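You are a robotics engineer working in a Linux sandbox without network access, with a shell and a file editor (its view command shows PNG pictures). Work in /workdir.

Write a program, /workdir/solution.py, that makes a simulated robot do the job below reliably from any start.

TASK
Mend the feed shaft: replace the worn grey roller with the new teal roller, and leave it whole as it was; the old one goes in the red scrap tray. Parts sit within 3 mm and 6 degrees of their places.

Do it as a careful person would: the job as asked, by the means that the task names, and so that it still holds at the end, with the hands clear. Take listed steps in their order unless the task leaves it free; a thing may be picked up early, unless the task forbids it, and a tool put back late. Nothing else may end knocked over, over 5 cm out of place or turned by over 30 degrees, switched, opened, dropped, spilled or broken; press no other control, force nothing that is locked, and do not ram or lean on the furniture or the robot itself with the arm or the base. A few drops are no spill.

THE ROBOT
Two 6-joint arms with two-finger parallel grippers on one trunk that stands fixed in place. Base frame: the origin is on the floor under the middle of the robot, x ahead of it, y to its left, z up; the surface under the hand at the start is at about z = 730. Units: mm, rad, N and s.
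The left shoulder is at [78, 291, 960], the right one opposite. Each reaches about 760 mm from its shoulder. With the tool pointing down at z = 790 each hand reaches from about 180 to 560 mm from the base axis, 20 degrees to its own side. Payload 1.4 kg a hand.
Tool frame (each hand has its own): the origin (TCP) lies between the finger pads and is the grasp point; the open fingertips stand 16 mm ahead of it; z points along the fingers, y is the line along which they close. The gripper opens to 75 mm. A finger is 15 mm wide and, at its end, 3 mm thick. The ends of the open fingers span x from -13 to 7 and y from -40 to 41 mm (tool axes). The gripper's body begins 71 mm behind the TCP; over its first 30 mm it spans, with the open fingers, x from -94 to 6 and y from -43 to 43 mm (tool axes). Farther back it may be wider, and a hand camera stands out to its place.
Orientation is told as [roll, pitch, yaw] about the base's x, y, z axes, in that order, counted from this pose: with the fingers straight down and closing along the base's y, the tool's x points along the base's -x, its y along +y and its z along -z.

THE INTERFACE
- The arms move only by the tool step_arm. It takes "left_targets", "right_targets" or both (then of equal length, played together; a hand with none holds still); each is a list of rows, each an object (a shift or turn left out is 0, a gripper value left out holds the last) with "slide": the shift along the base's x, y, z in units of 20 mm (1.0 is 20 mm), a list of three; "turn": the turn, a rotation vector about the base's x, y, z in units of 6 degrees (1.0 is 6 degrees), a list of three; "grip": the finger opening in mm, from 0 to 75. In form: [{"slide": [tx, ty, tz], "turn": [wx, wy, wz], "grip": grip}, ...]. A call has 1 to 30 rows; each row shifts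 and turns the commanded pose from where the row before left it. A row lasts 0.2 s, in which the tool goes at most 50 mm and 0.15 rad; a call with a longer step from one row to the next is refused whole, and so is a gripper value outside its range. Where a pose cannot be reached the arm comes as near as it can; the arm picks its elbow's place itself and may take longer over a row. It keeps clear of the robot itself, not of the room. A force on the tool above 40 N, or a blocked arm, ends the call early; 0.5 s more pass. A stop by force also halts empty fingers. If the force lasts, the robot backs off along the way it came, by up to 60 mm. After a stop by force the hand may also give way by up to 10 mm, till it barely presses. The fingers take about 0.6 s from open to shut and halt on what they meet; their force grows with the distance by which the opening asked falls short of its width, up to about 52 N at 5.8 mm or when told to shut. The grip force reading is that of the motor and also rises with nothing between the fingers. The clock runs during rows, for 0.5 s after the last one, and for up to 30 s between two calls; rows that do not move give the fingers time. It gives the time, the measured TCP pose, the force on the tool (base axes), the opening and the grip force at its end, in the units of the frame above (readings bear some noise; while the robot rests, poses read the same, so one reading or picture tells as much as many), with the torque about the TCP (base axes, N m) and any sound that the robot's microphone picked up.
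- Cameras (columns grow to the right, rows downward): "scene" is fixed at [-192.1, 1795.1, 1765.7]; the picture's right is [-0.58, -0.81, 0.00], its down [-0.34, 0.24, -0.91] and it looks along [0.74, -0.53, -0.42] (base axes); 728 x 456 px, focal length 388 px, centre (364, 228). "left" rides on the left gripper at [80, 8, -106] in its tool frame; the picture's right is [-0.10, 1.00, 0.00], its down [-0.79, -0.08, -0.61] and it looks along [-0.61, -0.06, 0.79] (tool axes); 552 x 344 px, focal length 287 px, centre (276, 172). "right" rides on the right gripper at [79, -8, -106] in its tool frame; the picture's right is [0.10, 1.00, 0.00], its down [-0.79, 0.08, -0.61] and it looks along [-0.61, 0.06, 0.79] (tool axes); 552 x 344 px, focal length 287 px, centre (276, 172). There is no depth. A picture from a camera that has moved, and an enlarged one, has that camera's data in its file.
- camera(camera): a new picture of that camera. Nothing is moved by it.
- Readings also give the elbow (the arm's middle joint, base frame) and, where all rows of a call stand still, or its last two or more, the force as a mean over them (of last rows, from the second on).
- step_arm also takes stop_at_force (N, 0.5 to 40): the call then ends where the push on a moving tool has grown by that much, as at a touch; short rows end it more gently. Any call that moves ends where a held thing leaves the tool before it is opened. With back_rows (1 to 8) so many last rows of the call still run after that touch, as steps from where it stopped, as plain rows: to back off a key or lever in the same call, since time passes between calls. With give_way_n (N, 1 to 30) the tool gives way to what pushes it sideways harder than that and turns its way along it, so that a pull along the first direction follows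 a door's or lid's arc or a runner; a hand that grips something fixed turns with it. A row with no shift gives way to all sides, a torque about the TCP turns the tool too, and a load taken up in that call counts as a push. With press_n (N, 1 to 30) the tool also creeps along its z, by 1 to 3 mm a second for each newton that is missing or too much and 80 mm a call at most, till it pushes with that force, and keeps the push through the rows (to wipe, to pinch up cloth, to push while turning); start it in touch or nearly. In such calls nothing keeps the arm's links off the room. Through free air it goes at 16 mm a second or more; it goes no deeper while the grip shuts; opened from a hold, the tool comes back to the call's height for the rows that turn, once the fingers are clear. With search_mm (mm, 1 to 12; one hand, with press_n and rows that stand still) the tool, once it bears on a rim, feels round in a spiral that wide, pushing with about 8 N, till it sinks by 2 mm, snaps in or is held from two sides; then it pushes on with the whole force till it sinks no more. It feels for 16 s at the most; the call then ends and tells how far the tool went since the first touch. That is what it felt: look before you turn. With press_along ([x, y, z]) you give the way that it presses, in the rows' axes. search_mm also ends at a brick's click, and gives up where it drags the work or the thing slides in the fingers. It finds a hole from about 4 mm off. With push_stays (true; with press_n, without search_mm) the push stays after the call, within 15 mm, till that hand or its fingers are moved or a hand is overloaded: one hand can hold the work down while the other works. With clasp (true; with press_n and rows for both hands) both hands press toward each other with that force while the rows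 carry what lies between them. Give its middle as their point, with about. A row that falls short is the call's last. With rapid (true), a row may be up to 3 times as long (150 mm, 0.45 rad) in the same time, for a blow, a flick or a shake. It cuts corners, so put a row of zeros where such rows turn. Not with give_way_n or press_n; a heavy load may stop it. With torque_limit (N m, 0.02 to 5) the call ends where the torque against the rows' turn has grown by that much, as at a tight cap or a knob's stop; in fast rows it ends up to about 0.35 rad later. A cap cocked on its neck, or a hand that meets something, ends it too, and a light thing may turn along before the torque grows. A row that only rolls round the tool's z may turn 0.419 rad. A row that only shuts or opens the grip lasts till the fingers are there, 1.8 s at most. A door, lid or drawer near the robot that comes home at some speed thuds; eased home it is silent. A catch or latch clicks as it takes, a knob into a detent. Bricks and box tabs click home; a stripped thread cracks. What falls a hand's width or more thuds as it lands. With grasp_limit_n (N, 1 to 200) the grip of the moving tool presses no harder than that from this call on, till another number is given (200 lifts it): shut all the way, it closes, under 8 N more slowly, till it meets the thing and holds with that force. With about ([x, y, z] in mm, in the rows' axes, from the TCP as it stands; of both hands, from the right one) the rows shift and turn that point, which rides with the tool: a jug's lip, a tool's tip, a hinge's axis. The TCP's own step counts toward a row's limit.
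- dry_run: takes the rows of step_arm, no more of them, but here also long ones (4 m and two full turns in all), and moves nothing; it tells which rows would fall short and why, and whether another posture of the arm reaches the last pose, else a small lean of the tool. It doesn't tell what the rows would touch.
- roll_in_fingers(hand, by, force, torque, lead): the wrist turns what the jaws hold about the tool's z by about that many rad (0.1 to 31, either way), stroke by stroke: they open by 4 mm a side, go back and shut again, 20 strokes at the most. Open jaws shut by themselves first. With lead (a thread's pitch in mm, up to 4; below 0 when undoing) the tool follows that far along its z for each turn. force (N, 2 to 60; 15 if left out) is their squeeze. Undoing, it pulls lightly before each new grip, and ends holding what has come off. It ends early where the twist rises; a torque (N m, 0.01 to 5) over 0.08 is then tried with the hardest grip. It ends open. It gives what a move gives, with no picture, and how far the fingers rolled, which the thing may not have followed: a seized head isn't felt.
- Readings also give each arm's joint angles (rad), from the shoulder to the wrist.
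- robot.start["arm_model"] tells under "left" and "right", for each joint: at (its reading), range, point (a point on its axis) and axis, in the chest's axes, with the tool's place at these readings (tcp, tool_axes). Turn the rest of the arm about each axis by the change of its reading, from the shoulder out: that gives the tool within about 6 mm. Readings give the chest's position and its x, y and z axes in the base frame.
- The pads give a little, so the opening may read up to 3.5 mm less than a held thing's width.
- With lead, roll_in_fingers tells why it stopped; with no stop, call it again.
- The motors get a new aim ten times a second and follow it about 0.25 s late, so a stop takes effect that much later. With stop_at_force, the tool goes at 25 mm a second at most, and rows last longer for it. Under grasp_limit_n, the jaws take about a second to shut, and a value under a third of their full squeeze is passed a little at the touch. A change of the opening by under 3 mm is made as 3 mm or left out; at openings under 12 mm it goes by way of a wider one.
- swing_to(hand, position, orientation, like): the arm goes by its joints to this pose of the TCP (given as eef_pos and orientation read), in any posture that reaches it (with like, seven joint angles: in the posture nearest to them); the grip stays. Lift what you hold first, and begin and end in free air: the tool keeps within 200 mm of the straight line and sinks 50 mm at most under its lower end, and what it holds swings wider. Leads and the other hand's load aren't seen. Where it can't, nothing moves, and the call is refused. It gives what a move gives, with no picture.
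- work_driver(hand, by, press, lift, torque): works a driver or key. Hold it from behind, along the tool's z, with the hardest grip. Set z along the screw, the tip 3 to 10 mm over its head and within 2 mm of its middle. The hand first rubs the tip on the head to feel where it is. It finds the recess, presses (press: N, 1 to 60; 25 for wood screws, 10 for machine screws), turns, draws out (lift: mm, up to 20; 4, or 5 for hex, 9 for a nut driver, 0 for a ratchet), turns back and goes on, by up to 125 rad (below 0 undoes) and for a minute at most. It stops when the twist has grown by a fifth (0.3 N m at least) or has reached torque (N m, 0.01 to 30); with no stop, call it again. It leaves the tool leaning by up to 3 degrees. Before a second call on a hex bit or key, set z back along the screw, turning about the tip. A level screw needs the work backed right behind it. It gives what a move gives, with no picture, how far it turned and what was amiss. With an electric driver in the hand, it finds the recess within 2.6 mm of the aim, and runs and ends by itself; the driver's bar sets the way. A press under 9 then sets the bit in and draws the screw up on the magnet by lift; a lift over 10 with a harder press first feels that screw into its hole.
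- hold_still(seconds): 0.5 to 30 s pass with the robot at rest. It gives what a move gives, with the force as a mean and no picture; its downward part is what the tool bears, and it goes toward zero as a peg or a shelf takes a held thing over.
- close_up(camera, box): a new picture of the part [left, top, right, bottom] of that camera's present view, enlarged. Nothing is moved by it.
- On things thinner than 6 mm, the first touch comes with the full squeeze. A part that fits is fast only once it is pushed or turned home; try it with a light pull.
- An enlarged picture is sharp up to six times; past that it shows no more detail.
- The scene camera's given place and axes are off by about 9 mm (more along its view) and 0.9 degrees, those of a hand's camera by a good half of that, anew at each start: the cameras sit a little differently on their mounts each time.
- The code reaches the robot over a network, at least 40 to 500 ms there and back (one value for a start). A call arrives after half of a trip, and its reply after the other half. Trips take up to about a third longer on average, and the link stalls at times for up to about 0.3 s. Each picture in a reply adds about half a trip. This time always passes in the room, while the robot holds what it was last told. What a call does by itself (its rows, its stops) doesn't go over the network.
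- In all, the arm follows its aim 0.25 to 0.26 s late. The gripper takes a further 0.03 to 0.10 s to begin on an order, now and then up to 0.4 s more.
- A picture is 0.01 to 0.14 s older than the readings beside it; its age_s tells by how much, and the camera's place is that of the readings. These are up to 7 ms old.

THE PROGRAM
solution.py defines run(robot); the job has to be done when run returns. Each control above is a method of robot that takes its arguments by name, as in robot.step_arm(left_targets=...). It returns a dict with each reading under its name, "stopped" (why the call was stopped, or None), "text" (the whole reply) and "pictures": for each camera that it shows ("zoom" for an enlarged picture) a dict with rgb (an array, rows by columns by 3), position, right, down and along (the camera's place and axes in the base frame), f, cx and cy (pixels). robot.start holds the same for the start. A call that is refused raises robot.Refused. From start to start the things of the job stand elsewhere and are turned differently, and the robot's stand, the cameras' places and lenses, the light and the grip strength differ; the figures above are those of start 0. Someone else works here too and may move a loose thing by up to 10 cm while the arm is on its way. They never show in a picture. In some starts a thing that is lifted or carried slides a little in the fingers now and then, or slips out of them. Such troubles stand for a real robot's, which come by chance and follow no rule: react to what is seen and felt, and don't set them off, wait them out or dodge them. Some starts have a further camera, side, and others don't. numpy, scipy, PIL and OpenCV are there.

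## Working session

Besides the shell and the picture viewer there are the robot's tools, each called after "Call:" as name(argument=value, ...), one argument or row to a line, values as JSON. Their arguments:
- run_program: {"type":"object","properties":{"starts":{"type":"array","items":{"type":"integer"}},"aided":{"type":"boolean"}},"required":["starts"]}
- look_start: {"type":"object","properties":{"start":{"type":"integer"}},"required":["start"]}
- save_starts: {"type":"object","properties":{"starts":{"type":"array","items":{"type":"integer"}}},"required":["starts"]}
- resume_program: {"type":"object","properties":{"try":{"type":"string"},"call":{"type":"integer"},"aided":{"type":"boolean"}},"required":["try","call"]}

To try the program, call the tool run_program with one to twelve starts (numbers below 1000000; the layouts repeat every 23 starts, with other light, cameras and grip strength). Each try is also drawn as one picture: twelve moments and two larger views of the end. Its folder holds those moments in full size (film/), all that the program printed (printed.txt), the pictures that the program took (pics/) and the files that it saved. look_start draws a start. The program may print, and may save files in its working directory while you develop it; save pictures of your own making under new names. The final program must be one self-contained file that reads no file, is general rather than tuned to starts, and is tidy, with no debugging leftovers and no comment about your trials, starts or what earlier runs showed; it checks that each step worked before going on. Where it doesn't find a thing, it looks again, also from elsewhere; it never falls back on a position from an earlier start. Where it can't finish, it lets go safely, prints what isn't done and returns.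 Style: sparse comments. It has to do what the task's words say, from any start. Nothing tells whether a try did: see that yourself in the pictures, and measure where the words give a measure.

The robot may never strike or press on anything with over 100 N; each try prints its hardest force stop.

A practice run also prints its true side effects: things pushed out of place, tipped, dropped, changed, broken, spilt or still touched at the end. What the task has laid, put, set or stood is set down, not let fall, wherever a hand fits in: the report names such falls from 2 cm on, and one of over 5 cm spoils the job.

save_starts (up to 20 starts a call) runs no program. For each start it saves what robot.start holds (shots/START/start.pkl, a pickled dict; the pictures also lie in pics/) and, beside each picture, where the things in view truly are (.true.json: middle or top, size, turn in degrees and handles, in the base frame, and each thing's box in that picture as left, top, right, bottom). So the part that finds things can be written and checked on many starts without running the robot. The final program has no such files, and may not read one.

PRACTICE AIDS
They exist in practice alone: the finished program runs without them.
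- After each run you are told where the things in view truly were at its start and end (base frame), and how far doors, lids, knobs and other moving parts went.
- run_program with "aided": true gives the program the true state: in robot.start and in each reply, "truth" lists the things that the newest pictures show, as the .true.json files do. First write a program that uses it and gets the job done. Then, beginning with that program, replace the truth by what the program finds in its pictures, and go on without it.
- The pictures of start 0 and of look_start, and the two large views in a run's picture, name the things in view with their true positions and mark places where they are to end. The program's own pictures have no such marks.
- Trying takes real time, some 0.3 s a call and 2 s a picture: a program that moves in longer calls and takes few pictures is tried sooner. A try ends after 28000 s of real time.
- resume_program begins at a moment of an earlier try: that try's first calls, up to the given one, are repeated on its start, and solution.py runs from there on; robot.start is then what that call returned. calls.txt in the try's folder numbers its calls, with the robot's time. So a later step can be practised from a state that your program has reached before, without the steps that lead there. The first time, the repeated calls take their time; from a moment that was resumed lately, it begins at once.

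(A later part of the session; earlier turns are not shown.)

```bash
cd /workdir && cat src/a_base.py src/b_shapes.py
```

```text
"""Replace the worn roller of the feed shaft and put the shaft together again.

World frame: the robot's base frame, with each arm's joint errors calibrated out by sight.
A part's frame has its origin at the middle of its lower end, z along its axis and x toward its flat.
"""
from collections import namedtuple
from dataclasses import dataclass
from functools import cached_property, lru_cache, partial
from itertools import combinations, product

import cv2
import numpy as np
from scipy.optimize import least_squares
from scipy.spatial import ConvexHull, KDTree
from scipy.spatial.transform import Rotation

TABLE = 730.0
UP = np.array([0.0, 0.0, 1.0])
JOINTS = [0, 1, 3, 4, 5, 6]
JOINT_STIFFNESS = np.array([300, 300, 300, 22, 22, 22.0])  # N m / rad
rad = np.radians


class Trouble(Exception):
    pass


def norm(v):
    return np.linalg.norm(v, axis=-1)


def unit(v):
    return v / np.maximum(norm(v), 1e-9)[..., None]


def wrap(angle):
    return (angle + np.pi) % (2 * np.pi) - np.pi


def heading(angle):
    return np.array([np.cos(angle), np.sin(angle), 0.0])


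def bearing(v):
    return np.arctan2(v[1], v[0])


def spin(vector):
    return cv2.Rodrigues(np.asarray(vector, float))[0]


def spin_of(matrix):
    return Rotation.from_matrix(matrix).as_rotvec()


def swing(a, b):
    """The smallest rotation that takes direction a to direction b."""
    axis = np.cross(a, b)
    return spin(unit(axis) * np.arctan2(norm(axis), a @ b))


def attitude(yaw, pitch, roll=0.0):
    """Tool axes with the fingers leaning from straight down toward yaw, then rolled about themselves."""
    return spin(UP * yaw) @ spin([0, -pitch, 0]) @ np.diag([-1.0, 1, -1]) @ spin(UP * roll)


class Pose:
    def __init__(self, p=(0, 0, 0), R=np.eye(3)):
        self.p, self.R = np.array(p, float), np.array(R, float)

    def __call__(self, points):
        return np.asarray(points, float) @ self.R.T + self.p

    def __mul__(self, other):
        return Pose(self(other.p), self.R @ other.R)

    def __add__(self, shift):
        return Pose(self.p + shift, self.R)

    def __sub__(self, shift):
        return Pose(self.p - shift, self.R)

    @property
    def inv(self):
        return Pose(-self.p @ self.R, self.R.T)

    @property
    def axis(self):
        return self.R[:, 2]

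    @property
    def yaw(self):
        return bearing(swing(self.axis, UP) @ self.R[:, 0])

    def nudged(self, x):
        """Shifted by x[:3] and turned by x[3:], both in its own axes."""
        return self * Pose(x[:3], spin(x[3:]))

    def toward(self, other, share):
        return Pose(self.p + share * (other.p - self.p), spin(share * spin_of(other.R @ self.R.T)) @ self.R)


def upright(p, yaw=0.0):
    return Pose(p, spin(UP * yaw))


class Arm:
    def __init__(self, model, chest):
        self.at = np.array(model["at"])[JOINTS]
        self.low, self.high = np.array(model["range"])[JOINTS].T
        self.points = chest(model["point"])[JOINTS]
        self.axes = unit(np.array(model["axis"])[JOINTS] @ chest.R.T)
        self.tool = chest * Pose(model["tcp"], Rotation.from_matrix(np.array(model["tool_axes"]).T).as_matrix())

    def forward(self, q):
        """The tool's pose and its Jacobian."""
        link, points, axes = Pose(), [], []
        for point, axis, angle in zip(self.points, self.axes, q - self.at):
            points.append(link(point))
            axes.append(link.R @ axis)
            turn = spin(axis * angle)
            link = link * Pose(point - turn @ point, turn)
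        tool = link * self.tool
        return tool, np.hstack([np.cross(axes, tool.p - points), axes]).T

    def inverse(self, goal):
        """Joint angles for a pose, and by how much they miss it."""
        q = self.at.copy()
        q[0] += self.axes[0][2] * wrap(bearing(goal.p - self.points[0]) - bearing(self.points[3] - self.points[0]))
        q[3:] = 0.7, np.pi / 2, 0
        weight = np.array([1, 1, 1, 200, 200, 200])
        for _ in range(30):
            tool, jacobian = self.forward(q)
            miss = weight * np.r_[goal.p - tool.p, spin_of(goal.R @ tool.R.T)]
            if norm(miss) < 0.02:
                break
            jacobian = jacobian * weight[:, None]
            step = np.linalg.solve(jacobian.T @ jacobian + 20 * np.eye(6), jacobian.T @ miss)
            q = np.clip(q + step * min(1, 0.5 / np.abs(step).max()), self.low, self.high)
        return q, norm(miss)

    def reaches(self, goal, margin=0.1):
        q, miss = self.inverse(goal)
        wrist = goal.p - 210 * goal.axis
        off_trunk = wrist[0] > 215 or abs(wrist[1]) > 290
        return off_trunk and miss < 1 and min((q - self.low).min(), (self.high - q).min()) > margin


# edges names the outlines to rely on: s sides, b bottom, t top, n near top rim, c corners of the flat, o a bore's mouth
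Solid = namedtuple("Solid", "radius low high edges colour bevels flat", defaults=(None, (0, 0), np.inf))
ROUND_BORE, KEYED_BORE = Solid(4.3, 0, 0, "o"), Solid(4.3, 0, 0, "o", flat=3.3)


@dataclass(eq=False)
class Part:
    name: str
    solids: list
    seat: float  # height of its lower end above the table when on the shaft
    hold: float  # height of the fingertips on it
    pitch: float = rad(30)

    def __post_init__(self):
        self.body = self.solids[0]
        self.length = self.solids[-1].high
        self.keyed = np.isfinite(self.solids[-1].flat)


def bored(solids, bore):
    return solids + [bore._replace(low=solids[-1].high, high=solids[-1].high)]


def roller(name, colour):
    solids = [Solid(18, 0.5, 29.5, "sbtnc", colour, flat=10), Solid(8.4, 29.5, 30, "t", None, (0, 0.4))]
    return Part(name, bored(solids, KEYED_BORE), 30, 12, rad(36))


WORN, NEW = roller("worn grey roller", "grey"), roller("new teal roller", "teal")
SPACER = Part("spacer", bored([Solid(7.5, 0, 16, "sbt", "yellow", (0.3, 0.5))], ROUND_BORE), 60, 4)
FEED = Part("feed roller", bored([Solid(12, 0.7, 25.3, "sbt", "black", (0.9, 0.9)),
                                  Solid(8, 25.3, 26, "tn", None, (0, 0.4))], ROUND_BORE), 76, 8)
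GEAR = Part("gear", bored([Solid(16.9, 0, 8, "s"), Solid(8, 8, 14, "stn", "grey", (0, 0.4))], KEYED_BORE),
            102, 2)
CAP = Part("cap", [Solid(8.5, 0, 14, "sbt", "blue", (0.3, 2))], 117, 3)

BASE_TOP, SHAFT_TOP = 18.0, 124.0
STAND = [Solid(45, 2, BASE_TOP, "st", "dark", (0, 2.5)), Solid(11, BASE_TOP, 20, ""), Solid(7.5, 20, 30, "")]

# a finger's corners as (x, thickness, z) in tool axes
FINGER_EDGES = [[(5.3, 0, 16), (-5.4, 0, 16), (-19.5, 0, -0.6), (-34.3, 0, -26.2)],
                [(5.3, 0, 16), (5.7, 2.66, 16), (5.85, 7.57, -11.5), (5.8, 19.1, -38.6)]]
FINGER_BLOCKS = [[(6, 3, 16), (-6, 3, 16), (-20, 5, 0), (6, 8, -12), (-38, 14, -27), (6, 15, -27)],
                 [(-38, 14, -27), (6, 15, -27), (-95, 20, -49), (6, 38, -52), (-95, 38, -60)]]
TIP = np.array([5.5, 0, 16])
CAMERA = np.array([80, 0, -106])
CAMERA_BLOCK = [(x, y, z) for x, z in ((0, -100), (0, -130), (96, -88), (96, -124)) for y in (-24, 24)]
PALM = [(x, y, z) for x in (-95, 8) for y in (-75, 75) for z in (-100, -54)]


def assembly(parts):
    """The stand with these parts on its shaft."""
    solids = [s._replace(low=s.low + part.seat, high=s.high + part.seat)
              for part in parts for s in part.solids if s.edges != "o"]
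    bare = solids[-1].high if solids else STAND[-1].high
    return STAND + solids + [Solid(4, bare, SHAFT_TOP - 1.5, "st", flat=3)] * (bare < SHAFT_TOP)


def section(solid):
    """Points round a solid's cross-section and the outward normals there."""
    corner = np.arccos(min(solid.flat / solid.radius, 1))
    angle = np.linspace(corner, 2 * np.pi - corner, 180)
    normals = np.c_[np.cos(angle), np.sin(angle), 0 * angle]
    rim = solid.radius * normals
    if corner:
        rim = np.vstack([rim, np.linspace(rim[-1], rim[0], 70)])
        normals = np.vstack([normals, np.tile([1.0, 0, 0], (70, 1))])
    return rim, normals


def covered(points, eye, solid):
    way = eye - points
    ends = (np.array([[solid.low + 0.3], [solid.high - 0.3]]) - points[:, 2]) / (way[:, 2] + 1e-9)
    first, last = np.maximum(ends.min(0), 0), ends.max(0)
    nearest = -(points * way)[:, :2].sum(1) / (way[:, :2] ** 2).sum(1)
    at = points + np.clip(nearest, first, np.maximum(first, last))[:, None] * way
    return (last > first) & (norm(at[:, :2]) < solid.radius + 0.5)


def solid_edges(solid, eye, step):
    rim, normals = section(solid)
    along = np.cross(UP, normals)
    ahead = ((eye - rim) * normals).sum(1)
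    facing = ahead > 0
    turning = facing != np.roll(facing, 1)
    usable = np.arange(len(rim)) % max(1, round(step * 29 / solid.radius)) == 0
    if solid.edges == "o":
        usable &= eye[2] - solid.high > 0.2 * norm(eye)
        key = norm(rim) < solid.radius - 0.01
        mouth, sunk = usable & ~key, usable & (key | (eye[2] - solid.high > ahead))
        points = np.vstack([(rim + 0.7 * normals)[mouth], (rim - 0.7 * UP)[sunk]]) + solid.high * UP
        return points, np.vstack([along[mouth], along[sunk]])
    usable &= ~np.any([np.roll(turning, shift) for shift in range(-4, 4)], 0)
    lines = turning & ("s" in solid.edges)
    if "c" in solid.edges:
        lines[[0, 180]] |= facing[[0, 180]]
    low, high = solid.low + solid.bevels[0] + 0.7, solid.high - solid.bevels[1] - 0.7
    points = [(rim[lines, None] + np.arange(low, high, step)[:, None] * UP).reshape(-1, 3)]
    tangents = [np.tile(UP, (len(points[0]), 1))]
    for mark, height, sign, bevel in zip("bt", (solid.low, solid.high), (-1, 1), solid.bevels):
        above = sign * (eye[2] - height)
        keep = (facing != (above > 0)) & (mark in solid.edges)
        keep = usable & (keep | facing & (above > 0) & (mark == "t") & ("n" in solid.edges))
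        inner = ((ahead + above > 0) != (above > 0))[:, None]
        points.append((rim + height * UP - bevel * np.where(inner, normals, sign * UP))[keep])
        tangents.append(along[keep])
    return np.vstack(points), np.vstack(tangents)


def in_sight(points, eye, solid, solids):
    """Which points of one solid the others leave visible."""
    others = [other for other in solids if other is not solid and "o" not in (solid.edges, other.edges)]
    return ~np.any([covered(points, eye, other) for other in others] + [np.zeros(len(points), bool)], 0)


def outline(solids, eye, step):
    """Points on the visible edges of stacked cylinders, and the tangents there."""
    points, tangents = [], []
    for solid in solids:
        marks, along = solid_edges(solid, eye, step)
        seen = in_sight(marks, eye, solid, solids)
        points.append(marks[seen])
        tangents.append(along[seen])
    return np.vstack(points), np.vstack(tangents)


def patches(solids, eye):
    """For each coloured solid, its colour and visible points on its surface."""
    for solid in solids:
        if solid.colour:
            radius = min(solid.radius, solid.flat)
            ring = radius * np.array([heading(bearing(eye) + a) for a in (-0.6, 0, 0.6, -1.6, 1.6)])
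            points = np.vstack([ring[:3] + UP * (solid.low + k * (solid.high - solid.low)) for k in (0.3, 0.7)]
                               + [0.85 * ring + UP * solid.high])
            points = points[in_sight(points, eye, solid, solids)]
            if len(points):
                yield solid.colour, points


def finger_outline(gap, eye, step):
    points, tangents = [], []
    for side in (-1, 1):
        for corners in FINGER_EDGES[int(side * eye[1] > gap / 2 - 8):]:
            corners = (np.array(corners) + [0, gap / 2, 0]) * [1, side, 1]
            for a, b in zip(corners, corners[1:]):
                share = np.linspace(0.15, 0.85, 2 + int(norm(b - a) / 3))[:, None]
                points.append(a + share * (b - a))
                tangents.append(unit(b - a) + 0 * share)
    return np.vstack(points), np.vstack(tangents)


def gripper_corners(gap):
    blocks = [np.array(CAMERA_BLOCK), np.array(PALM)]
    for block in map(np.array, FINGER_BLOCKS):
        block = np.vstack([block, block * [1, 0, 1]]) + [0, gap / 2, 0]
        blocks += [block, block * [1, -1, 1]]
    return blocks


def gripper_blocks(pose, gap):
    """The gripper as convex blocks, its camera first, each given by its bounding planes."""
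    return [ConvexHull(pose(block)).equations for block in gripper_corners(gap)]


@lru_cache(None)
def gripper_points(gap):
    points = [a + share * (b - a) for block in gripper_corners(gap) for a, b in combinations(block, 2)
              for share in np.linspace(0, 1, 2 + int(norm(b - a) / 15))]
    return np.array(points)


def tip_at(point, yaw, pitch):
    """The tool pose that puts the lowest corners of the fingers on either side of a point."""
    axes = attitude(yaw, pitch)
    return Pose(point - axes @ TIP, axes)
```

```bash
cd /workdir && cat src/c_sight.py
```

```text
HUES = {"red": (3, 12, 0.6), "yellow": (39, 14, 0.56), "teal": (168, 25, 0.35), "blue": (225, 18, 0.45)}


class View:
    """A picture with the place of its camera and the grippers that may hide things in it."""

    def __init__(self, picture, camera, blocks=()):
        self.rgb = picture["rgb"].astype(np.float32)
        self.size = np.array(self.rgb.shape[1::-1])
        self.focal = picture["f"]
        self.centre = np.array([picture["cx"], picture["cy"]]) - 0.5
        self.camera, self.blocks = camera, blocks
        self.smooth = cv2.GaussianBlur(self.rgb, (0, 0), 0.8)

    def project(self, points):
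        local = (points - self.camera.p) @ self.camera.R
        return self.centre + self.focal * local[..., :2] / np.maximum(local[..., 2:], 1)

    def ray(self, pixels):
        flat = (np.asarray(pixels, float) - self.centre) / self.focal
        return unit(np.concatenate([flat, np.ones_like(flat[..., :1])], -1) @ self.camera.R.T)

    def at_height(self, pixels, height):
        ray = self.ray(pixels)
        return self.camera.p + ray * (height - self.camera.p[2]) / np.minimum(ray[..., 2:], -1e-3)

    def grain(self, point):
        """Millimetres to a pixel at a point."""
        return (point - self.camera.p) @ self.camera.axis / self.focal

    def shows(self, points, margin=0.4):
        pixels = self.project(points)
        seen = ((pixels > 3) & (pixels < self.size - 4)).all(-1)
        for planes in self.blocks:
            near = planes[:, :3] @ self.camera.p + planes[:, 3] - margin
            far = points @ planes[:, :3].T + planes[:, 3] - margin
            cross = near / (near - far + 1e-9)
            enter, leave = np.where(far < near, cross, 0).max(-1), np.where(far > near, cross, 1).min(-1)
            seen &= np.maximum(enter, 0) >= np.minimum(leave, 1)
        return seen

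    def sample(self, image, pixels):
        rows = pixels.reshape(len(pixels), -1, 2).astype(np.float32)
        values = cv2.remap(image, rows, None, cv2.INTER_LINEAR, borderMode=cv2.BORDER_REPLICATE)
        return values.reshape(pixels.shape[:-1] + image.shape[2:])

    @cached_property
    def light(self):
        return 255 * (self.smooth / 255) ** 1.8

    @cached_property
    def slopes(self):
        """Edge strength from 0 to 1 across each of eight directions."""
        image = cv2.GaussianBlur(16 * np.sqrt(self.rgb + 5), (0, 0), 1.5)
        dx, dy = cv2.Sobel(image, -1, 1, 0) / 8, cv2.Sobel(image, -1, 0, 1) / 8
        across = np.array([norm(dx * np.cos(a) + dy * np.sin(a)) for a in np.arange(8) * np.pi / 8])
        strength = np.maximum(across - np.roll(across, 4, 0), 0)
        return np.pad(strength / (strength + 5), ((0, 0), (1, 1), (1, 1)))

    @cached_property
    def colours(self):
        hue, strength, value = cv2.split(cv2.cvtColor(self.smooth, cv2.COLOR_RGB2HSV))
        masks = {name: (np.abs((hue - middle + 180) % 360 - 180) < width) & (strength > least) & (value > 18)
                 for name, (middle, width, least) in HUES.items()}
        bright = np.percentile(value, 85)
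        masks.update(black=value < 12 + 0.2 * bright, grey=strength < 0.4,
                     dark=(value < 25 + 0.5 * bright) & ((strength < 0.3) | (np.abs(hue - 225) < 50)))
        return {name: mask.astype(np.float32) for name, mask in masks.items()}

    def normals(self, points, tangents):
        return unit(self.project(points + 0.1 * tangents) - self.project(points))[:, ::-1] * [-1, 1]

    def edges(self, points, tangents, reach):
        """Where the picture's edges lie next to predicted ones: pixels, normals and how clear they are."""
        pixels, normals = self.project(points), self.normals(points, tangents)
        steps = np.arange(-reach - 1, reach + 1.01, 0.5)
        line = pixels[:, None] + steps[:, None] * normals[:, None]
        beside = 2 * normals[:, None, ::-1] * [-1, 1]
        light = sum(self.sample(self.light, line + k * beside) for k in (-1, 0, 1)) / 3
        slope, steps = norm(light[:, 2:] - light[:, :-2]), steps[1:-1]
        best = np.argmax(slope * np.exp(-0.8 * (steps / reach) ** 2), 1).clip(1, len(steps) - 2)
        before, peak, after = (slope[np.arange(len(best)), best + k] for k in (-1, 0, 1))
        offset = steps[best] + 0.5 * np.clip((before - after) / np.minimum(before - 2 * peak + after, -1e-6) / 2, -1, 1)
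        level = light[np.arange(len(best)), best + 1].mean(-1)
        return pixels + offset[:, None] * normals, normals, peak ** 2 / (peak ** 2 + 2 + 0.5 * level)


def seen_edges(view, shape, pose, step):
    eye = pose.inv(view.camera.p)
    points, tangents = shape(eye, step) if callable(shape) else outline(shape, eye, step)
    seen = view.shows(pose(points))
    return points[seen], tangents[seen], seen.sum() / max(len(seen), 1)


def match(view, shape, pose, shifts):
    """How well the outline lies on the picture's edges for each shift of the pose."""
    points, tangents, _ = seen_edges(view, shape, pose, 5 * view.grain(pose.p))
    if len(points) < 6:
        return np.zeros(len(shifts))
    points = pose(points)
    normals = view.normals(points, tangents @ pose.R.T)
    way = np.round(np.arctan2(normals[:, 1], normals[:, 0]) * 8 / np.pi).astype(int) % 8
    pixels = np.clip(view.project(points + shifts[:, None]) + 1.5, 0, view.size + 1).astype(int)
    return view.slopes[way, pixels[..., 1], pixels[..., 0]].mean(1)


def grid(*spans):
    """All combinations of values from -reach to reach, for each (reach, step)."""
    axes = [np.arange(-int(reach / step), int(reach / step) + 1) * step for reach, step in spans]
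    return np.stack(np.meshgrid(*axes, indexing="ij"), -1).reshape(-1, len(axes))


def hunt(view, shape, pose, reach, lean=0.0, middle=0.0):
    """The best match within reach of the pose, leaning by up to lean about a point at height middle."""
    pivot = pose(UP * middle)
    sight = swing(view.camera.axis, unit(pivot - view.camera.p)) @ view.camera.R
    step = 2 * view.grain(pivot)
    shifts = grid((reach, step), (reach, step), (min(reach, 14), 0.035 * norm(pivot - view.camera.p))) @ sight.T
    best = (-1, pose)
    for turn in grid((lean, 0.06), (0, 1), (lean, 0.03)) @ sight.T:
        leaning = Pose(pivot, spin(turn) @ pose.R) * Pose(-UP * middle)
        scores = match(view, shape, leaning, shifts)
        if scores.max() > best[0]:
            best = scores.max(), leaning + shifts[scores.argmax()]
    return best[1]


Fit = namedtuple("Fit", "pose quality share")


def fit(views, shape, pose, spread, reaches=(6, 4, 3, 2.5), prior=None):
    """Refines a pose on the edges; spread is its doubt as (across, along, lean, turn) about the prior."""
    prior = pose if prior is None else prior
    stiffness = np.diag(1 / np.array(spread, float)[[0, 0, 1, 2, 2, 3]] ** 2)
    for reach in reaches:
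        marks, shares = [], []
        for view in views:
            points, tangents, share = seen_edges(view, shape, pose, 3 * view.grain(pose.p))
            shares.append(share)
            if len(points):
                marks.append((view, points, *view.edges(pose(points), tangents @ pose.R.T, reach)))
        if not marks:
            return Fit(pose, 0.0, 0.0)
        clear = np.concatenate([mark[4] for mark in marks])
        for _ in range(3):
            misses, slopes = [], []
            for view, points, pixels, normals, _ in marks:
                local = (view.camera.inv * pose)(points)
                pull = np.c_[normals, -(normals * local[:, :2]).sum(1) / local[:, 2]] * view.focal / local[:, 2:]
                pull = pull @ view.camera.R.T @ pose.R
                misses.append(((view.project(pose(points)) - pixels) * normals).sum(1))
                slopes.append(np.c_[pull, np.cross(points, pull)])
            miss, slope = np.concatenate(misses), np.vstack(slopes)
            weighted = slope.T * clear / (1 + (3.5 * miss / reach) ** 2) ** 2
            away = prior.inv * pose
            pose = pose.nudged(-np.linalg.solve(weighted @ slope + stiffness,
                                                weighted @ miss + stiffness @ np.r_[away.p, spin_of(away.R)]))
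    return Fit(pose, np.mean((np.abs(miss) < 1) & (clear > 0.3)), max(shares))


def colour_share(view, solids, pose, shifts=np.zeros((1, 3))):
    """How much of the solids shows their colours, for each shift of the pose."""
    shares = []
    for colour, points in patches(solids, pose.inv(view.camera.p)):
        points = pose(points)
        points = points[view.shows(points)] if len(shifts) == 1 else points
        if len(points):
            shares.append(view.sample(view.colours[colour], view.project(points + shifts[:, None])).mean(1))
    return np.mean(shares, 0) if shares else np.zeros(len(shifts))


def track(view, solids, pose, reach, spread, lean=0.0):
    """The pose of a thing that is expected within reach of a pose, or None if it isn't there."""
    middle = max(solid.high for solid in solids) / 2
    found = fit([view], solids, hunt(view, solids, pose, reach, lean, middle), spread, prior=pose)
    there = found.quality > 0.4 and found.share > 0.3 and colour_share(view, solids, found.pose)[0] > 0.55
    return found.pose if there else None


def search(views, solids, centre, reach, count=4):
    """The likeliest places within reach (x, y) of centre for a thing that stands at centre's height."""
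    found = []
    for view, offset in product(views, grid((reach[0] + 30, 60), (reach[1] + 30, 60), (0, 1))):
        pose = Pose(centre + offset)
        if view.grain(pose.p) < 0.1:
            continue
        step = max(1.5, 1.3 * view.grain(pose.p))
        shifts = grid((31, step), (31, step), (0, 1))
        shifts = shifts[view.shows(pose.p + shifts + UP * solids[0].high / 2)]
        shares = colour_share(view, solids, pose, shifts) if len(shifts) > 1 else np.zeros(1)
        if shares.max() > 0.4:
            scores = shares * (0.15 + match(view, solids, pose, shifts))
            found.append((scores.max(), pose.p + shifts[scores.argmax()]))
    places = []
    for _, place in sorted(found, key=lambda item: -item[0]):
        if all(norm(place - other) > 30 for other in places):
            places.append(place)
    return places[:count]


def blob(view, colour, point):
    """The pixels of the patch of a colour that best combines size and nearness to a point."""
    mask = cv2.morphologyEx(view.colours[colour].astype(np.uint8), cv2.MORPH_OPEN, np.ones((3, 3), np.uint8))
    count, labels, stats, centres = cv2.connectedComponentsWithStats(mask)
    if count < 2:
        return None
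    away = norm(centres[1:] - view.project(point)) * view.grain(point)
    return np.argwhere(labels == 1 + np.argmax(stats[1:, cv2.CC_STAT_AREA] / (1 + (away / 30) ** 2)))[:, ::-1]


def poses_by_silhouette(views, part, centre, count=8):
    """Poses, upright or not, whose silhouettes agree best with the part's coloured patches."""
    rim = section(part.body)[0][::5]
    corners = np.vstack([rim + UP * (z - part.length / 2) for z in (part.body.low, part.body.high)])
    leans = [spin(UP * 0)] + [spin(heading(way) * lean) for lean in rad(np.arange(10, 91, 10))
                              for way in rad(np.arange(0, 360, 15))]
    turns = [spin(UP * yaw) for yaw in rad(np.arange(0, 360, 15 if part.keyed else 360))]
    axes = np.array([lean @ turn for lean in leans for turn in turns])
    ways = np.array([heading(angle)[:2] for angle in rad(np.arange(0, 360, 15))])
    for _ in range(2):
        misses, slopes = [], []
        for view in views:
            pixels = blob(view, part.body.colour, centre)
            if pixels is None:
                return []
            drawn = view.project(corners @ axes.transpose(0, 2, 1) + centre)
            misses.append(((pixels @ ways.T).max(0) - (drawn @ ways.T).max(1)) * view.grain(centre))
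            slopes.append(ways @ (view.project(centre + np.eye(3)) - view.project(centre)).T * view.grain(centre))
        miss, slope = np.hstack(misses), np.vstack(slopes)
        centres = centre + miss @ np.linalg.pinv(slope).T
        order = np.argsort(np.abs(miss - (centres - centre) @ slope.T).mean(1))
        centre = centres[order[0]]
    chosen = []
    for index in order[:400]:
        if all(np.trace(axes[index].T @ axes[other]) < 2.85 for other in chosen):
            chosen.append(index)
    return [Pose(centres[index], axes[index]) * Pose(-UP * part.length / 2) for index in chosen[:count]]


def best_turn(views, solids, poses):
    """The turn about its axis that best fits a keyed thing, given its pose in each view."""
    turns = rad(np.arange(0, 360, 5))
    scores = [sum(match(view, solids, pose * upright(UP * 0, turn), np.zeros((1, 3)))[0]
                  for view, pose in zip(views, poses)) for turn in turns]
    return turns[np.argmax(scores)]


class TableMap:
    """How far each place on the table is from anything that isn't bare table."""
    REACH, STEP = (320, 480), 4

    def __init__(self, views, stand):
        self.centre = stand.p
        shape = [2 * reach // self.STEP + 1 for reach in self.REACH]
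        cells = (grid(*[(reach, self.STEP) for reach in self.REACH], (0, 1)) + stand.p).reshape(*shape, 3)
        apart = norm(cells - stand.p)
        bare, taken = np.zeros(shape), np.zeros(shape)
        column = ConvexHull(grid((28, 28), (28, 28), (70, 70)) + stand.p + 70 * UP).equations
        for view in views:
            view.blocks = view.blocks + [column]
            seen = view.shows(cells, margin=4) & (apart > 62) & (cells[..., 2] - view.camera.p[2]
                                                                < -0.3 * norm(cells - view.camera.p))
            pixels = view.project(cells)
            logs = np.log(view.sample(view.smooth, pixels) + 12)
            tint = logs[..., ::2] - logs[..., 1:2]
            near = seen & (apart < 220) & (norm(tint) < 0.2)
            if near.sum() > 200:
                edge = view.sample(view.slopes.max(0)[1:-1, 1:-1], pixels)
                plain = (norm(tint - np.median(tint[near], 0)) < 0.15) & (edge < 0.55)
                bare, taken = bare + (seen & plain), taken + (seen & ~plain)
        free = ((bare > 1.5 * taken) | (apart <= 70)).astype(np.uint8)
        labels = cv2.connectedComponents(free, connectivity=4)[1]
        free = labels == labels[shape[0] // 2, shape[1] // 2]
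        self.room = self.STEP * cv2.distanceTransform(np.pad(free, 1).astype(np.uint8), cv2.DIST_L2, 5)[1:-1, 1:-1]

    def room_at(self, points):
        index = np.round(((points - self.centre)[..., :2] + self.REACH) / self.STEP).astype(int)
        index = np.clip(index, 0, np.array(self.room.shape) - 1)
        return self.room[index[..., 0], index[..., 1]]
```

```bash
cd /workdir && cat src/d_hand.py src/e_cell.py
```

```text
Shot = namedtuple("Shot", "picture camera read q gap beside")


class Hand:
    def __init__(self, robot, side):
        start = robot.start
        self.robot, self.side, self.other = robot, side, None
        self.arm = Arm(start["arm_model"][side], Pose(start["chest position"], np.array(start["chest axes"]).T))
        self.shoulder = self.arm.points[0]
        self.offsets, self.lag, self.mount = np.zeros(6), np.zeros(6), Pose()
        self.note(start)
        self.command = self.read
        self.whole = self.load = self.held = None
        self.heard = ""
        self.home = Pose([260, np.sign(self.shoulder[1]) * 340, TABLE + 230], attitude(0, rad(10)))

    def note(self, reply):
        side = self.side
        turn = Rotation.from_euler("xyz", reply[side + "_orientation"]).as_matrix()
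        self.read = Pose(reply[side + "_eef_pos"], turn @ attitude(0, 0))
        self.q = np.array(reply[side + "_joint angles"])[JOINTS]
        self.gap, self.squeeze = reply[side + "_finger_gap"], reply[side + "_finger_force"]
        self.force = np.array(reply[side + "_ft_force"])

    def drift(self, q):
        """What takes the tool's pose as read to its pose in the world."""
        return self.arm.forward(q + self.offsets)[0] * self.arm.forward(q)[0].inv

    @property
    def pose(self):
        return self.drift(self.q) * self.read

    def yaw_to(self, point):
        return bearing(point - self.shoulder)

    def aim(self, goal, push=(0, 0, 0)):
        """The command that holds the tool at goal while it pushes with that force."""
        q = self.q + self.arm.inverse(goal)[0] - self.arm.inverse(self.pose)[0]
        tool, jacobian = self.arm.forward(q)
        bent = self.arm.forward(q + jacobian[:3].T @ push / 1000 / JOINT_STIFFNESS)[0]
        wanted = bent * tool.inv * self.drift(q).inv * goal
        return Pose(wanted.p + self.lag[:3], spin(self.lag[3:]) @ wanted.R)

    def play(self, rows, **options):
        """Runs the rows and tells whether all of them were carried out."""
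        for first in range(0, len(rows), 30):
            reply = self.robot.step_arm(**{self.side + "_targets": rows[first:first + 30]}, **options)
            self.note(reply)
            self.other.note(reply)
            self.heard = reply["text"].partition("heard:")[2].partition("\n")[0]
            done = not reply["stopped"] and "out of reach" not in reply["text"]
            if not done:
                self.rebase()
            if self.load and self.gap < min(self.load.length, 2 * self.load.body.radius) - 6:
                raise Trouble(f"the {self.load.name} slipped out of the {self.side} hand")
            if not done:
                return False
        return True

    def rebase(self):
        self.command = Pose(self.read.p + self.lag[:3], spin(self.lag[3:]) @ self.read.R)

    def move(self, *goals, step=40, push=(0, 0, 0), learn=0.4, rest=1, **options):
        """Goes through the goals by at most step a row; learn is the share of the final miss to allow for later."""
        rows = []
        for goal in goals:
            command = self.aim(goal, push)
            shift, turn = command.p - self.command.p, spin_of(command.R @ self.command.R.T)
            count = int(max(norm(shift) / step, norm(turn) / 0.12)) + 1
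            rows += [{"slide": (shift / count / 20).tolist(), "turn": (turn / count / rad(6)).tolist()}] * count
            self.command = command
        done = self.play(rows + [{}] * rest, **options)
        if done:
            lag = np.r_[self.command.p - self.read.p, spin_of(self.command.R @ self.read.R.T)]
            self.lag += learn * (lag - self.lag)
        return done

    def travel(self, goal, **options):
        """Goes up, across above everything on the table, and down to the goal."""
        here = self.pose
        height = max(TABLE + 185, min(here.p[2], goal.p[2]))
        first, last = (pose + UP * max(height - pose.p[2], 0) for pose in (here, goal))
        if norm(here.p - goal.p) < 60 and norm(spin_of(here.R.T @ goal.R)) < 0.3:
            route = [goal]
        else:
            route = [first, first.toward(last, 0.5), last, goal]
        if not self.move(*route, **options) and norm(self.pose.p - goal.p) > 15:
            raise Trouble(f"the {self.side} hand didn't get where it should")

    def withdraw(self):
        if norm(self.pose.p - self.home.p) > 30:
            self.travel(self.home)

    def viewpoint(self, point, distance, turn=0.0, pitches=(15, 25, 5, 35, -5, 45)):
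        """A pose from which the camera sees a point clear of the fingers."""
        for pitch, share in product(rad(pitches), (1, 0.5, 0)):
            yaw = self.yaw_to(point) + share * turn
            axes = attitude(yaw, pitch)
            pose = Pose(point - distance * attitude(yaw, pitch + rad(22))[:, 2] - axes @ CAMERA, axes)
            if self.arm.reaches(pose):
                return pose
        return None

    def approach(self, goal, back, within=1.4, tries=3):
        """Comes to the goal the same way at each try, so that the joints' friction can be allowed for."""
        for _ in range(tries):
            self.move(goal + back, step=15, learn=0, rest=0)
            self.move(goal, step=4, learn=0.7)
            if norm(self.pose.p - goal.p) < within:
                return

    def feel_down(self, **options):
        """Lets the load sink as far as it goes under a light push."""
        self.play([{}] * 3, press_n=5, press_along=[0, 0, -1], **options)
        self.rebase()

    def grip(self, opening, force=200):
        self.load = None
        self.play([{"grip": float(opening)}, {}, {}], grasp_limit_n=force)

    def close_on(self, part, place, width):
        self.grip(0)
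        if not width - 5.5 < self.gap < width + 2:
            self.grip(min(width + 20, 75))
            raise Trouble(f"the fingers missed the {part.name}")
        held = self.pose.inv * place
        self.load, self.held = part, held

    def carrying(self, place):
        """The tool pose that brings the load to a place."""
        return place * self.held.inv

    def touch_down(self, goal):
        """Lowers the load till it bears on something, and tells how far above the goal that was."""
        for force in (4, 6, 9):
            self.move(goal - 8 * UP, step=2, learn=0, rest=0, stop_at_force=force)
            if self.pose.p[2] - goal.p[2] < 3:
                break
        return self.pose.p[2] - goal.p[2]

    def slide(self, goal):
        """Moves the load along the shaft, easing it free where it binds."""
        way = unit(goal.p - self.pose.p)
        self.move(goal + way * min(5 - norm(goal.p - self.pose.p), 0), step=3, learn=0, rest=0)
        for attempt in range(6):
            if self.move(goal, step=5, learn=0, stop_at_force=6 + attempt):
                return
            here = goal - way * (norm(goal.p - self.pose.p) + 2)
            self.rock(here, way, rad(3))
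        raise Trouble(f"the {self.load.name} sticks on the shaft")

    def rock(self, tool, axis, angle, **options):
        """Turns the load to and fro about its middle."""
        middle = (tool * self.held).p
        turns = [Pose(middle, spin(axis * angle * k)) * Pose(-middle) for k in (0, 1, -1, 0)]
        self.move(*[turn * tool for turn in turns], step=2, learn=0, **options)

    def shoot(self, point=None, span=None):
        """A picture, enlarged to span millimetres from top to bottom round the point if one is given."""
        if point is None:
            self.whole = self.framed(self.robot.camera(camera=self.side)["pictures"][self.side])
            return self.whole
        whole = self.view(self.whole._replace(read=self.read, q=self.q), bare=True)
        half = whole.size / 2 * np.clip(span / whole.grain(point) / whole.size[1], 1 / 6, 1)
        middle = np.clip(whole.project(point), half, whole.size - half)
        box = np.round(np.r_[middle - half, middle + half]).astype(int).tolist()
        return self.framed(self.robot.close_up(camera=self.side, box=box)["pictures"]["zoom"])

    def framed(self, picture):
        axes = Rotation.from_matrix(np.array([picture[k] for k in ("right", "down", "along")]).T).as_matrix()
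        return Shot(picture, self.read.inv * Pose(picture["position"], axes), self.read, self.q, self.gap,
                    (self.other.read, self.other.q, self.other.gap))

    def view(self, shot, bare=False):
        tool = self.drift(shot.q) * shot.read
        read, q, gap = shot.beside
        blocks = [] if bare else gripper_blocks(tool, shot.gap)[1:] + gripper_blocks(self.other.drift(q) * read, gap)
        return View(shot.picture, tool * self.mount * shot.camera, blocks)

    def look(self, point=None, span=None):
        return self.view(self.shoot(point, span))

    def calibrate_mount(self, shots):
        """Finds where the camera truly sits from the outline of the fingers."""
        views = [View(shot.picture, shot.camera) for shot in shots]
        shape = partial(finger_outline, shots[0].gap)
        shifts = grid((14, 0.7), (14, 0.7), (18, 2)) @ views[0].camera.R.T
        widest = sorted(views, key=lambda view: view.focal)[:3]
        start = Pose(shifts[sum(match(view, shape, Pose(), shifts) for view in widest).argmax()])
        found = fit(views, shape, start, (5, 5, 0.006, 0.006), (4, 3, 2, 2))
        self.mount = found.pose.inv
        return found.quality


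def calibrate_joints(hands, sightings, guess):
    """Finds the joint offsets that make all sightings (hand, shot, stand in tool axes) agree on one upright stand."""
    def misses(x):
        for hand, offsets in zip(hands, x[2:].reshape(-1, 6)):
            hand.offsets = offsets.copy()
        middle = np.r_[x[:2], TABLE + 60]
        seen = [hand.drift(shot.q) * shot.read * stand for hand, shot, stand in sightings]
        return np.concatenate([np.r_[pose(60 * UP) - middle, 150 * pose.axis[:2]] for pose in seen] + [x[2:] / 0.05])

    start = np.r_[guess[:2], np.zeros(6 * len(hands))]
    best = least_squares(misses, start, loss="soft_l1", f_scale=1.5, x_scale=np.r_[1, 1, [0.003] * 6 * len(hands)]).x
    return np.r_[best[:2], TABLE], np.median(np.abs(misses(best)))
# the tool's pose in the part's frame, the part's width there, and a penalty for being off square
Grasp = namedtuple("Grasp", "tool width skew")


def grasps(part, pitch=None):
    """The ways of holding a part by its sides."""
    pitch, radius, flat = part.pitch if pitch is None else pitch, part.body.radius, part.body.flat

    def grasp(yaw, width, centre=0.0, skew=0.0):
        return Grasp(tip_at([centre, 0, part.hold] - 3 * heading(yaw), yaw, pitch), width, skew)

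    if flat > radius:
        return [grasp(yaw, 2 * radius) for yaw in rad(np.arange(0, 360, 10))]
    return ([grasp(rad(end + skew), 2 * radius, skew=rad(abs(skew)) / 4)
             for end in (0, 180) for skew in (-22, -11, 0, 11, 22)]
            + [grasp(rad(yaw), radius + flat, (flat - radius) / 2) for yaw in (-90, 90)])


def facing(tool):
    """The yaw of a tool pose."""
    return bearing(tool.R[:, 1]) - np.pi / 2


class Cell:
    """What is known of the table, and the ways to find it out."""

    def __init__(self, robot):
        self.hands = self.left, self.right = Hand(robot, "left"), Hand(robot, "right")
        self.left.other, self.right.other = self.right, self.left
        self.stand = self.tray = self.table = None
        self.stack = [WORN, SPACER, FEED, GEAR, CAP]
        self.places = {}

    def scan(self, hand):
        """Pictures of the hand's side of the table."""
        hand.other.withdraw()
        shots = []
        for yaw, pitch in ((15, 3), (25, 28), (-15, 20)):
            side = np.sign(hand.shoulder[1])
            hand.travel(Pose([290, side * 190, TABLE + 260], attitude(rad(-side * yaw), rad(pitch))))
            shots.append(hand.shoot())
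        return shots

    def survey(self):
        scans = [(hand, shot) for hand in self.hands for shot in self.scan(hand)]
        middle, reach = np.array([520, 0, TABLE]), (240, 480)
        shape = assembly(self.stack)
        for place in search([hand.view(shot) for hand, shot in scans], self.unkeyed(shape), middle, reach):
            sightings = self.calibrate(place)
            if sightings:
                break
        else:
            raise Trouble("the feed shaft wasn't found")
        views = [hand.view(shot) for hand, shot in scans]
        close = [hand.view(shot) for hand, shot, _ in sightings]
        poses = [hand.drift(shot.q) * shot.read * stand for hand, shot, stand in sightings]
        poses = [Pose(pose.p, swing(UP, pose.axis)) for pose in poses]
        turn = best_turn(close, [shape[len(STAND)]] + [s._replace(edges="") for s in shape[len(STAND) + 2:]], poses)
        fits = [fit([view], shape, pose * upright(UP * 0, turn), (3, 3, 0.02, 0.2)) for view, pose in zip(close, poses)]
        self.stand = upright(self.stand.p, turn + np.median([wrap(found.pose.yaw - turn) for found in fits]))
        for place in search(views, NEW.solids, middle + 9 * UP, reach, 1):
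            self.places[NEW] = Pose(place)
        self.tray = self.tray_in(views, middle)
        self.table = TableMap(views + close, self.stand)

    @staticmethod
    def unkeyed(shape):
        """The same solids without the outlines that depend on their turn."""
        return [solid._replace(edges="") if solid.flat < solid.radius else solid for solid in shape]

    def calibrate(self, place):
        """Looks at the stand from several sides and calibrates both arms on it."""
        shape, sightings = self.unkeyed(assembly(self.stack)), []
        for hand in self.hands:
            hand.other.withdraw()
            shots, stand = [], Pose(place)
            for pitch, turn, back, height in ((8, 0, 130, 170), (29, 29, 110, 120), (46, 0, 130, 90),
                                              (29, -29, 110, 120), (29, 0, 90, 130)):
                yaw = hand.yaw_to(stand.p) + rad(turn)
                goal = Pose(stand.p + height * UP - back * heading(yaw), attitude(yaw, rad(pitch)))
                if not hand.arm.reaches(goal, 0.05):
                    continue
                hand.move(goal) if shots else hand.travel(goal)
                shot = hand.shoot(stand(60 * UP), 210)
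                found = track(hand.view(shot), shape, stand, 25 if shots else 55, (30, 30, 0.1, 0.01), 0.06)
                if found:
                    shots.append(shot)
                    stand = found
                elif not shots:
                    break
            if len(shots) < 3:
                return None
            hand.calibrate_mount(shots)
            for shot in shots:
                found = track(hand.view(shot), shape, stand, 25, (30, 30, 0.1, 0.01), 0.06)
                sightings += [(hand, shot, shot.read.inv * found)] if found else []
        place, error = calibrate_joints(self.hands, sightings, place)
        if error > 1.5:
            raise Trouble("the views of the shaft don't agree")
        self.stand = Pose(place)
        return sightings

    @staticmethod
    def tray_in(views, near):
        """The middle of the scrap tray, from the view that shows it most completely."""
        best = (0.35, None)
        for view in views:
            pixels = blob(view, "red", near)
            if pixels is not None:
                points = view.at_height(pixels, TABLE + 20)[:, :2].astype(np.float32)
                centre, sides, _ = cv2.minAreaRect(points)
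                best = min(best, (np.abs(np.array(sides) / 128 - 1).max(), np.r_[centre, TABLE + 4]), key=lambda b: b[0])
        return best[1]

    def sight_stand(self, hand, stack=None):
        """Updates the stand's pose from a new picture, which it returns."""
        view = hand.look(self.stand(62 * UP), 175)
        found = track(view, assembly(self.stack if stack is None else stack), self.stand, 10, (5, 3, 0.02, 0.002))
        if not found:
            raise Trouble("the shaft isn't where it was")
        self.stand = found
        return view

    def seat(self, part, height=None):
        return self.stand * Pose(UP * (part.seat if height is None else height))

    @staticmethod
    def strain(hand, tool, lean=0.0):
        """How far a tool pose is turned from the arm's easiest yaw."""
        return abs(wrap(facing(tool) - hand.yaw_to(tool.p) - lean))

    def fits(self, hand, tool, gap, part, mapped=True):
        """Whether the hand can come down to a pose without touching anything but the part."""
        points = tool(gripper_points(round(gap)))
        height = points[:, 2] - TABLE
        apart = norm((points - self.stand.p)[:, :2])
        hit = (height < -2) | (apart < 36) & (height < 150) | (apart < 55) & (height < 28)
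        for other, place in self.places.items():
            if other is not part:
                hit |= (norm((points - place.p)[:, :2]) < other.body.radius + 8) & (height < other.length + 16)
        if mapped:
            hit |= (self.table.room_at(points) < 4) & (height < 38)
        return (not hit.any() and self.strain(hand, tool) < rad(75) and hand.arm.reaches(tool)
                and hand.arm.reaches(tool + 150 * UP, 0.03))

    def spots(self, part):
        """Free places on the table beside and before the stand, the handiest first."""
        spots = self.stand.p + grid((260, 12), (320, 12), (0, 1))
        spots[:, 2] = TABLE
        room, apart = self.table.room_at(spots), norm(spots - self.stand.p)
        good = (room > part.body.radius + 16) & (apart > 88) & (spots[:, 0] < self.stand.p[0] + 40)
        for other, place in self.places.items():
            if other is not part:
                good &= norm((spots - place.p)[:, :2]) > 56
        if self.tray is not None:
            good &= norm((spots - self.tray)[:, :2]) > 95
        cost = apart - 3 * np.minimum(room, 55) + 0.3 * np.abs(norm((spots - self.left.shoulder)[:, :2]) - 450)
        return spots[good][np.argsort(cost[good])]

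    def turns(self, hand, point, held):
        """Upright poses at a point for a part that sits thus in the hand, the easiest first."""
        yaw = hand.yaw_to(point) - facing(held.inv)
        return [upright(point, yaw + rad(turn)) for turn in sorted(range(-60, 61, 15), key=abs)]

    def shaft_grasps(self, part, hands):
        """The hands and grasps that suit a part on the shaft, the easiest first."""
        options = []
        for hand, grasp in product(hands, grasps(part)):
            lean = -np.sign(hand.shoulder[1]) * rad(10)
            options.append((self.strain(hand, self.seat(part) * grasp.tool, lean) + grasp.skew, hand, grasp))
        for strain, hand, grasp in sorted(options, key=lambda option: option[0]):
            tools = [self.seat(part, height) * grasp.tool for height in (part.seat, SHAFT_TOP + 30)]
            tools.append(tools[0] - 50 * heading(facing(tools[0])))
            if strain < rad(50) and all(hand.arm.reaches(tool) for tool in tools):
                yield hand, grasp

    def lookout(self, hand, tools, gap):
        """A pose from which the other hand sees the shaft's tip from the side, clear of this one at these poses."""
        taken = KDTree(np.vstack([tool(gripper_points(round(gap))) for tool in tools]))
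        for spread, back, pitch in product((75, 65, 85, 55, 45), (170, 200, 140), (28, 40, 15)):
            yaw = facing(tools[0]) + np.sign(hand.shoulder[1]) * rad(spread)
            pose = Pose(self.stand.p + (180 - 2 * pitch) * UP - back * heading(yaw), attitude(yaw, rad(pitch)))
            if taken.query(pose(gripper_points(75)))[0].min() > 25 and hand.other.arm.reaches(pose):
                return pose
        raise Trouble("the second camera can't get a view of the shaft")
```

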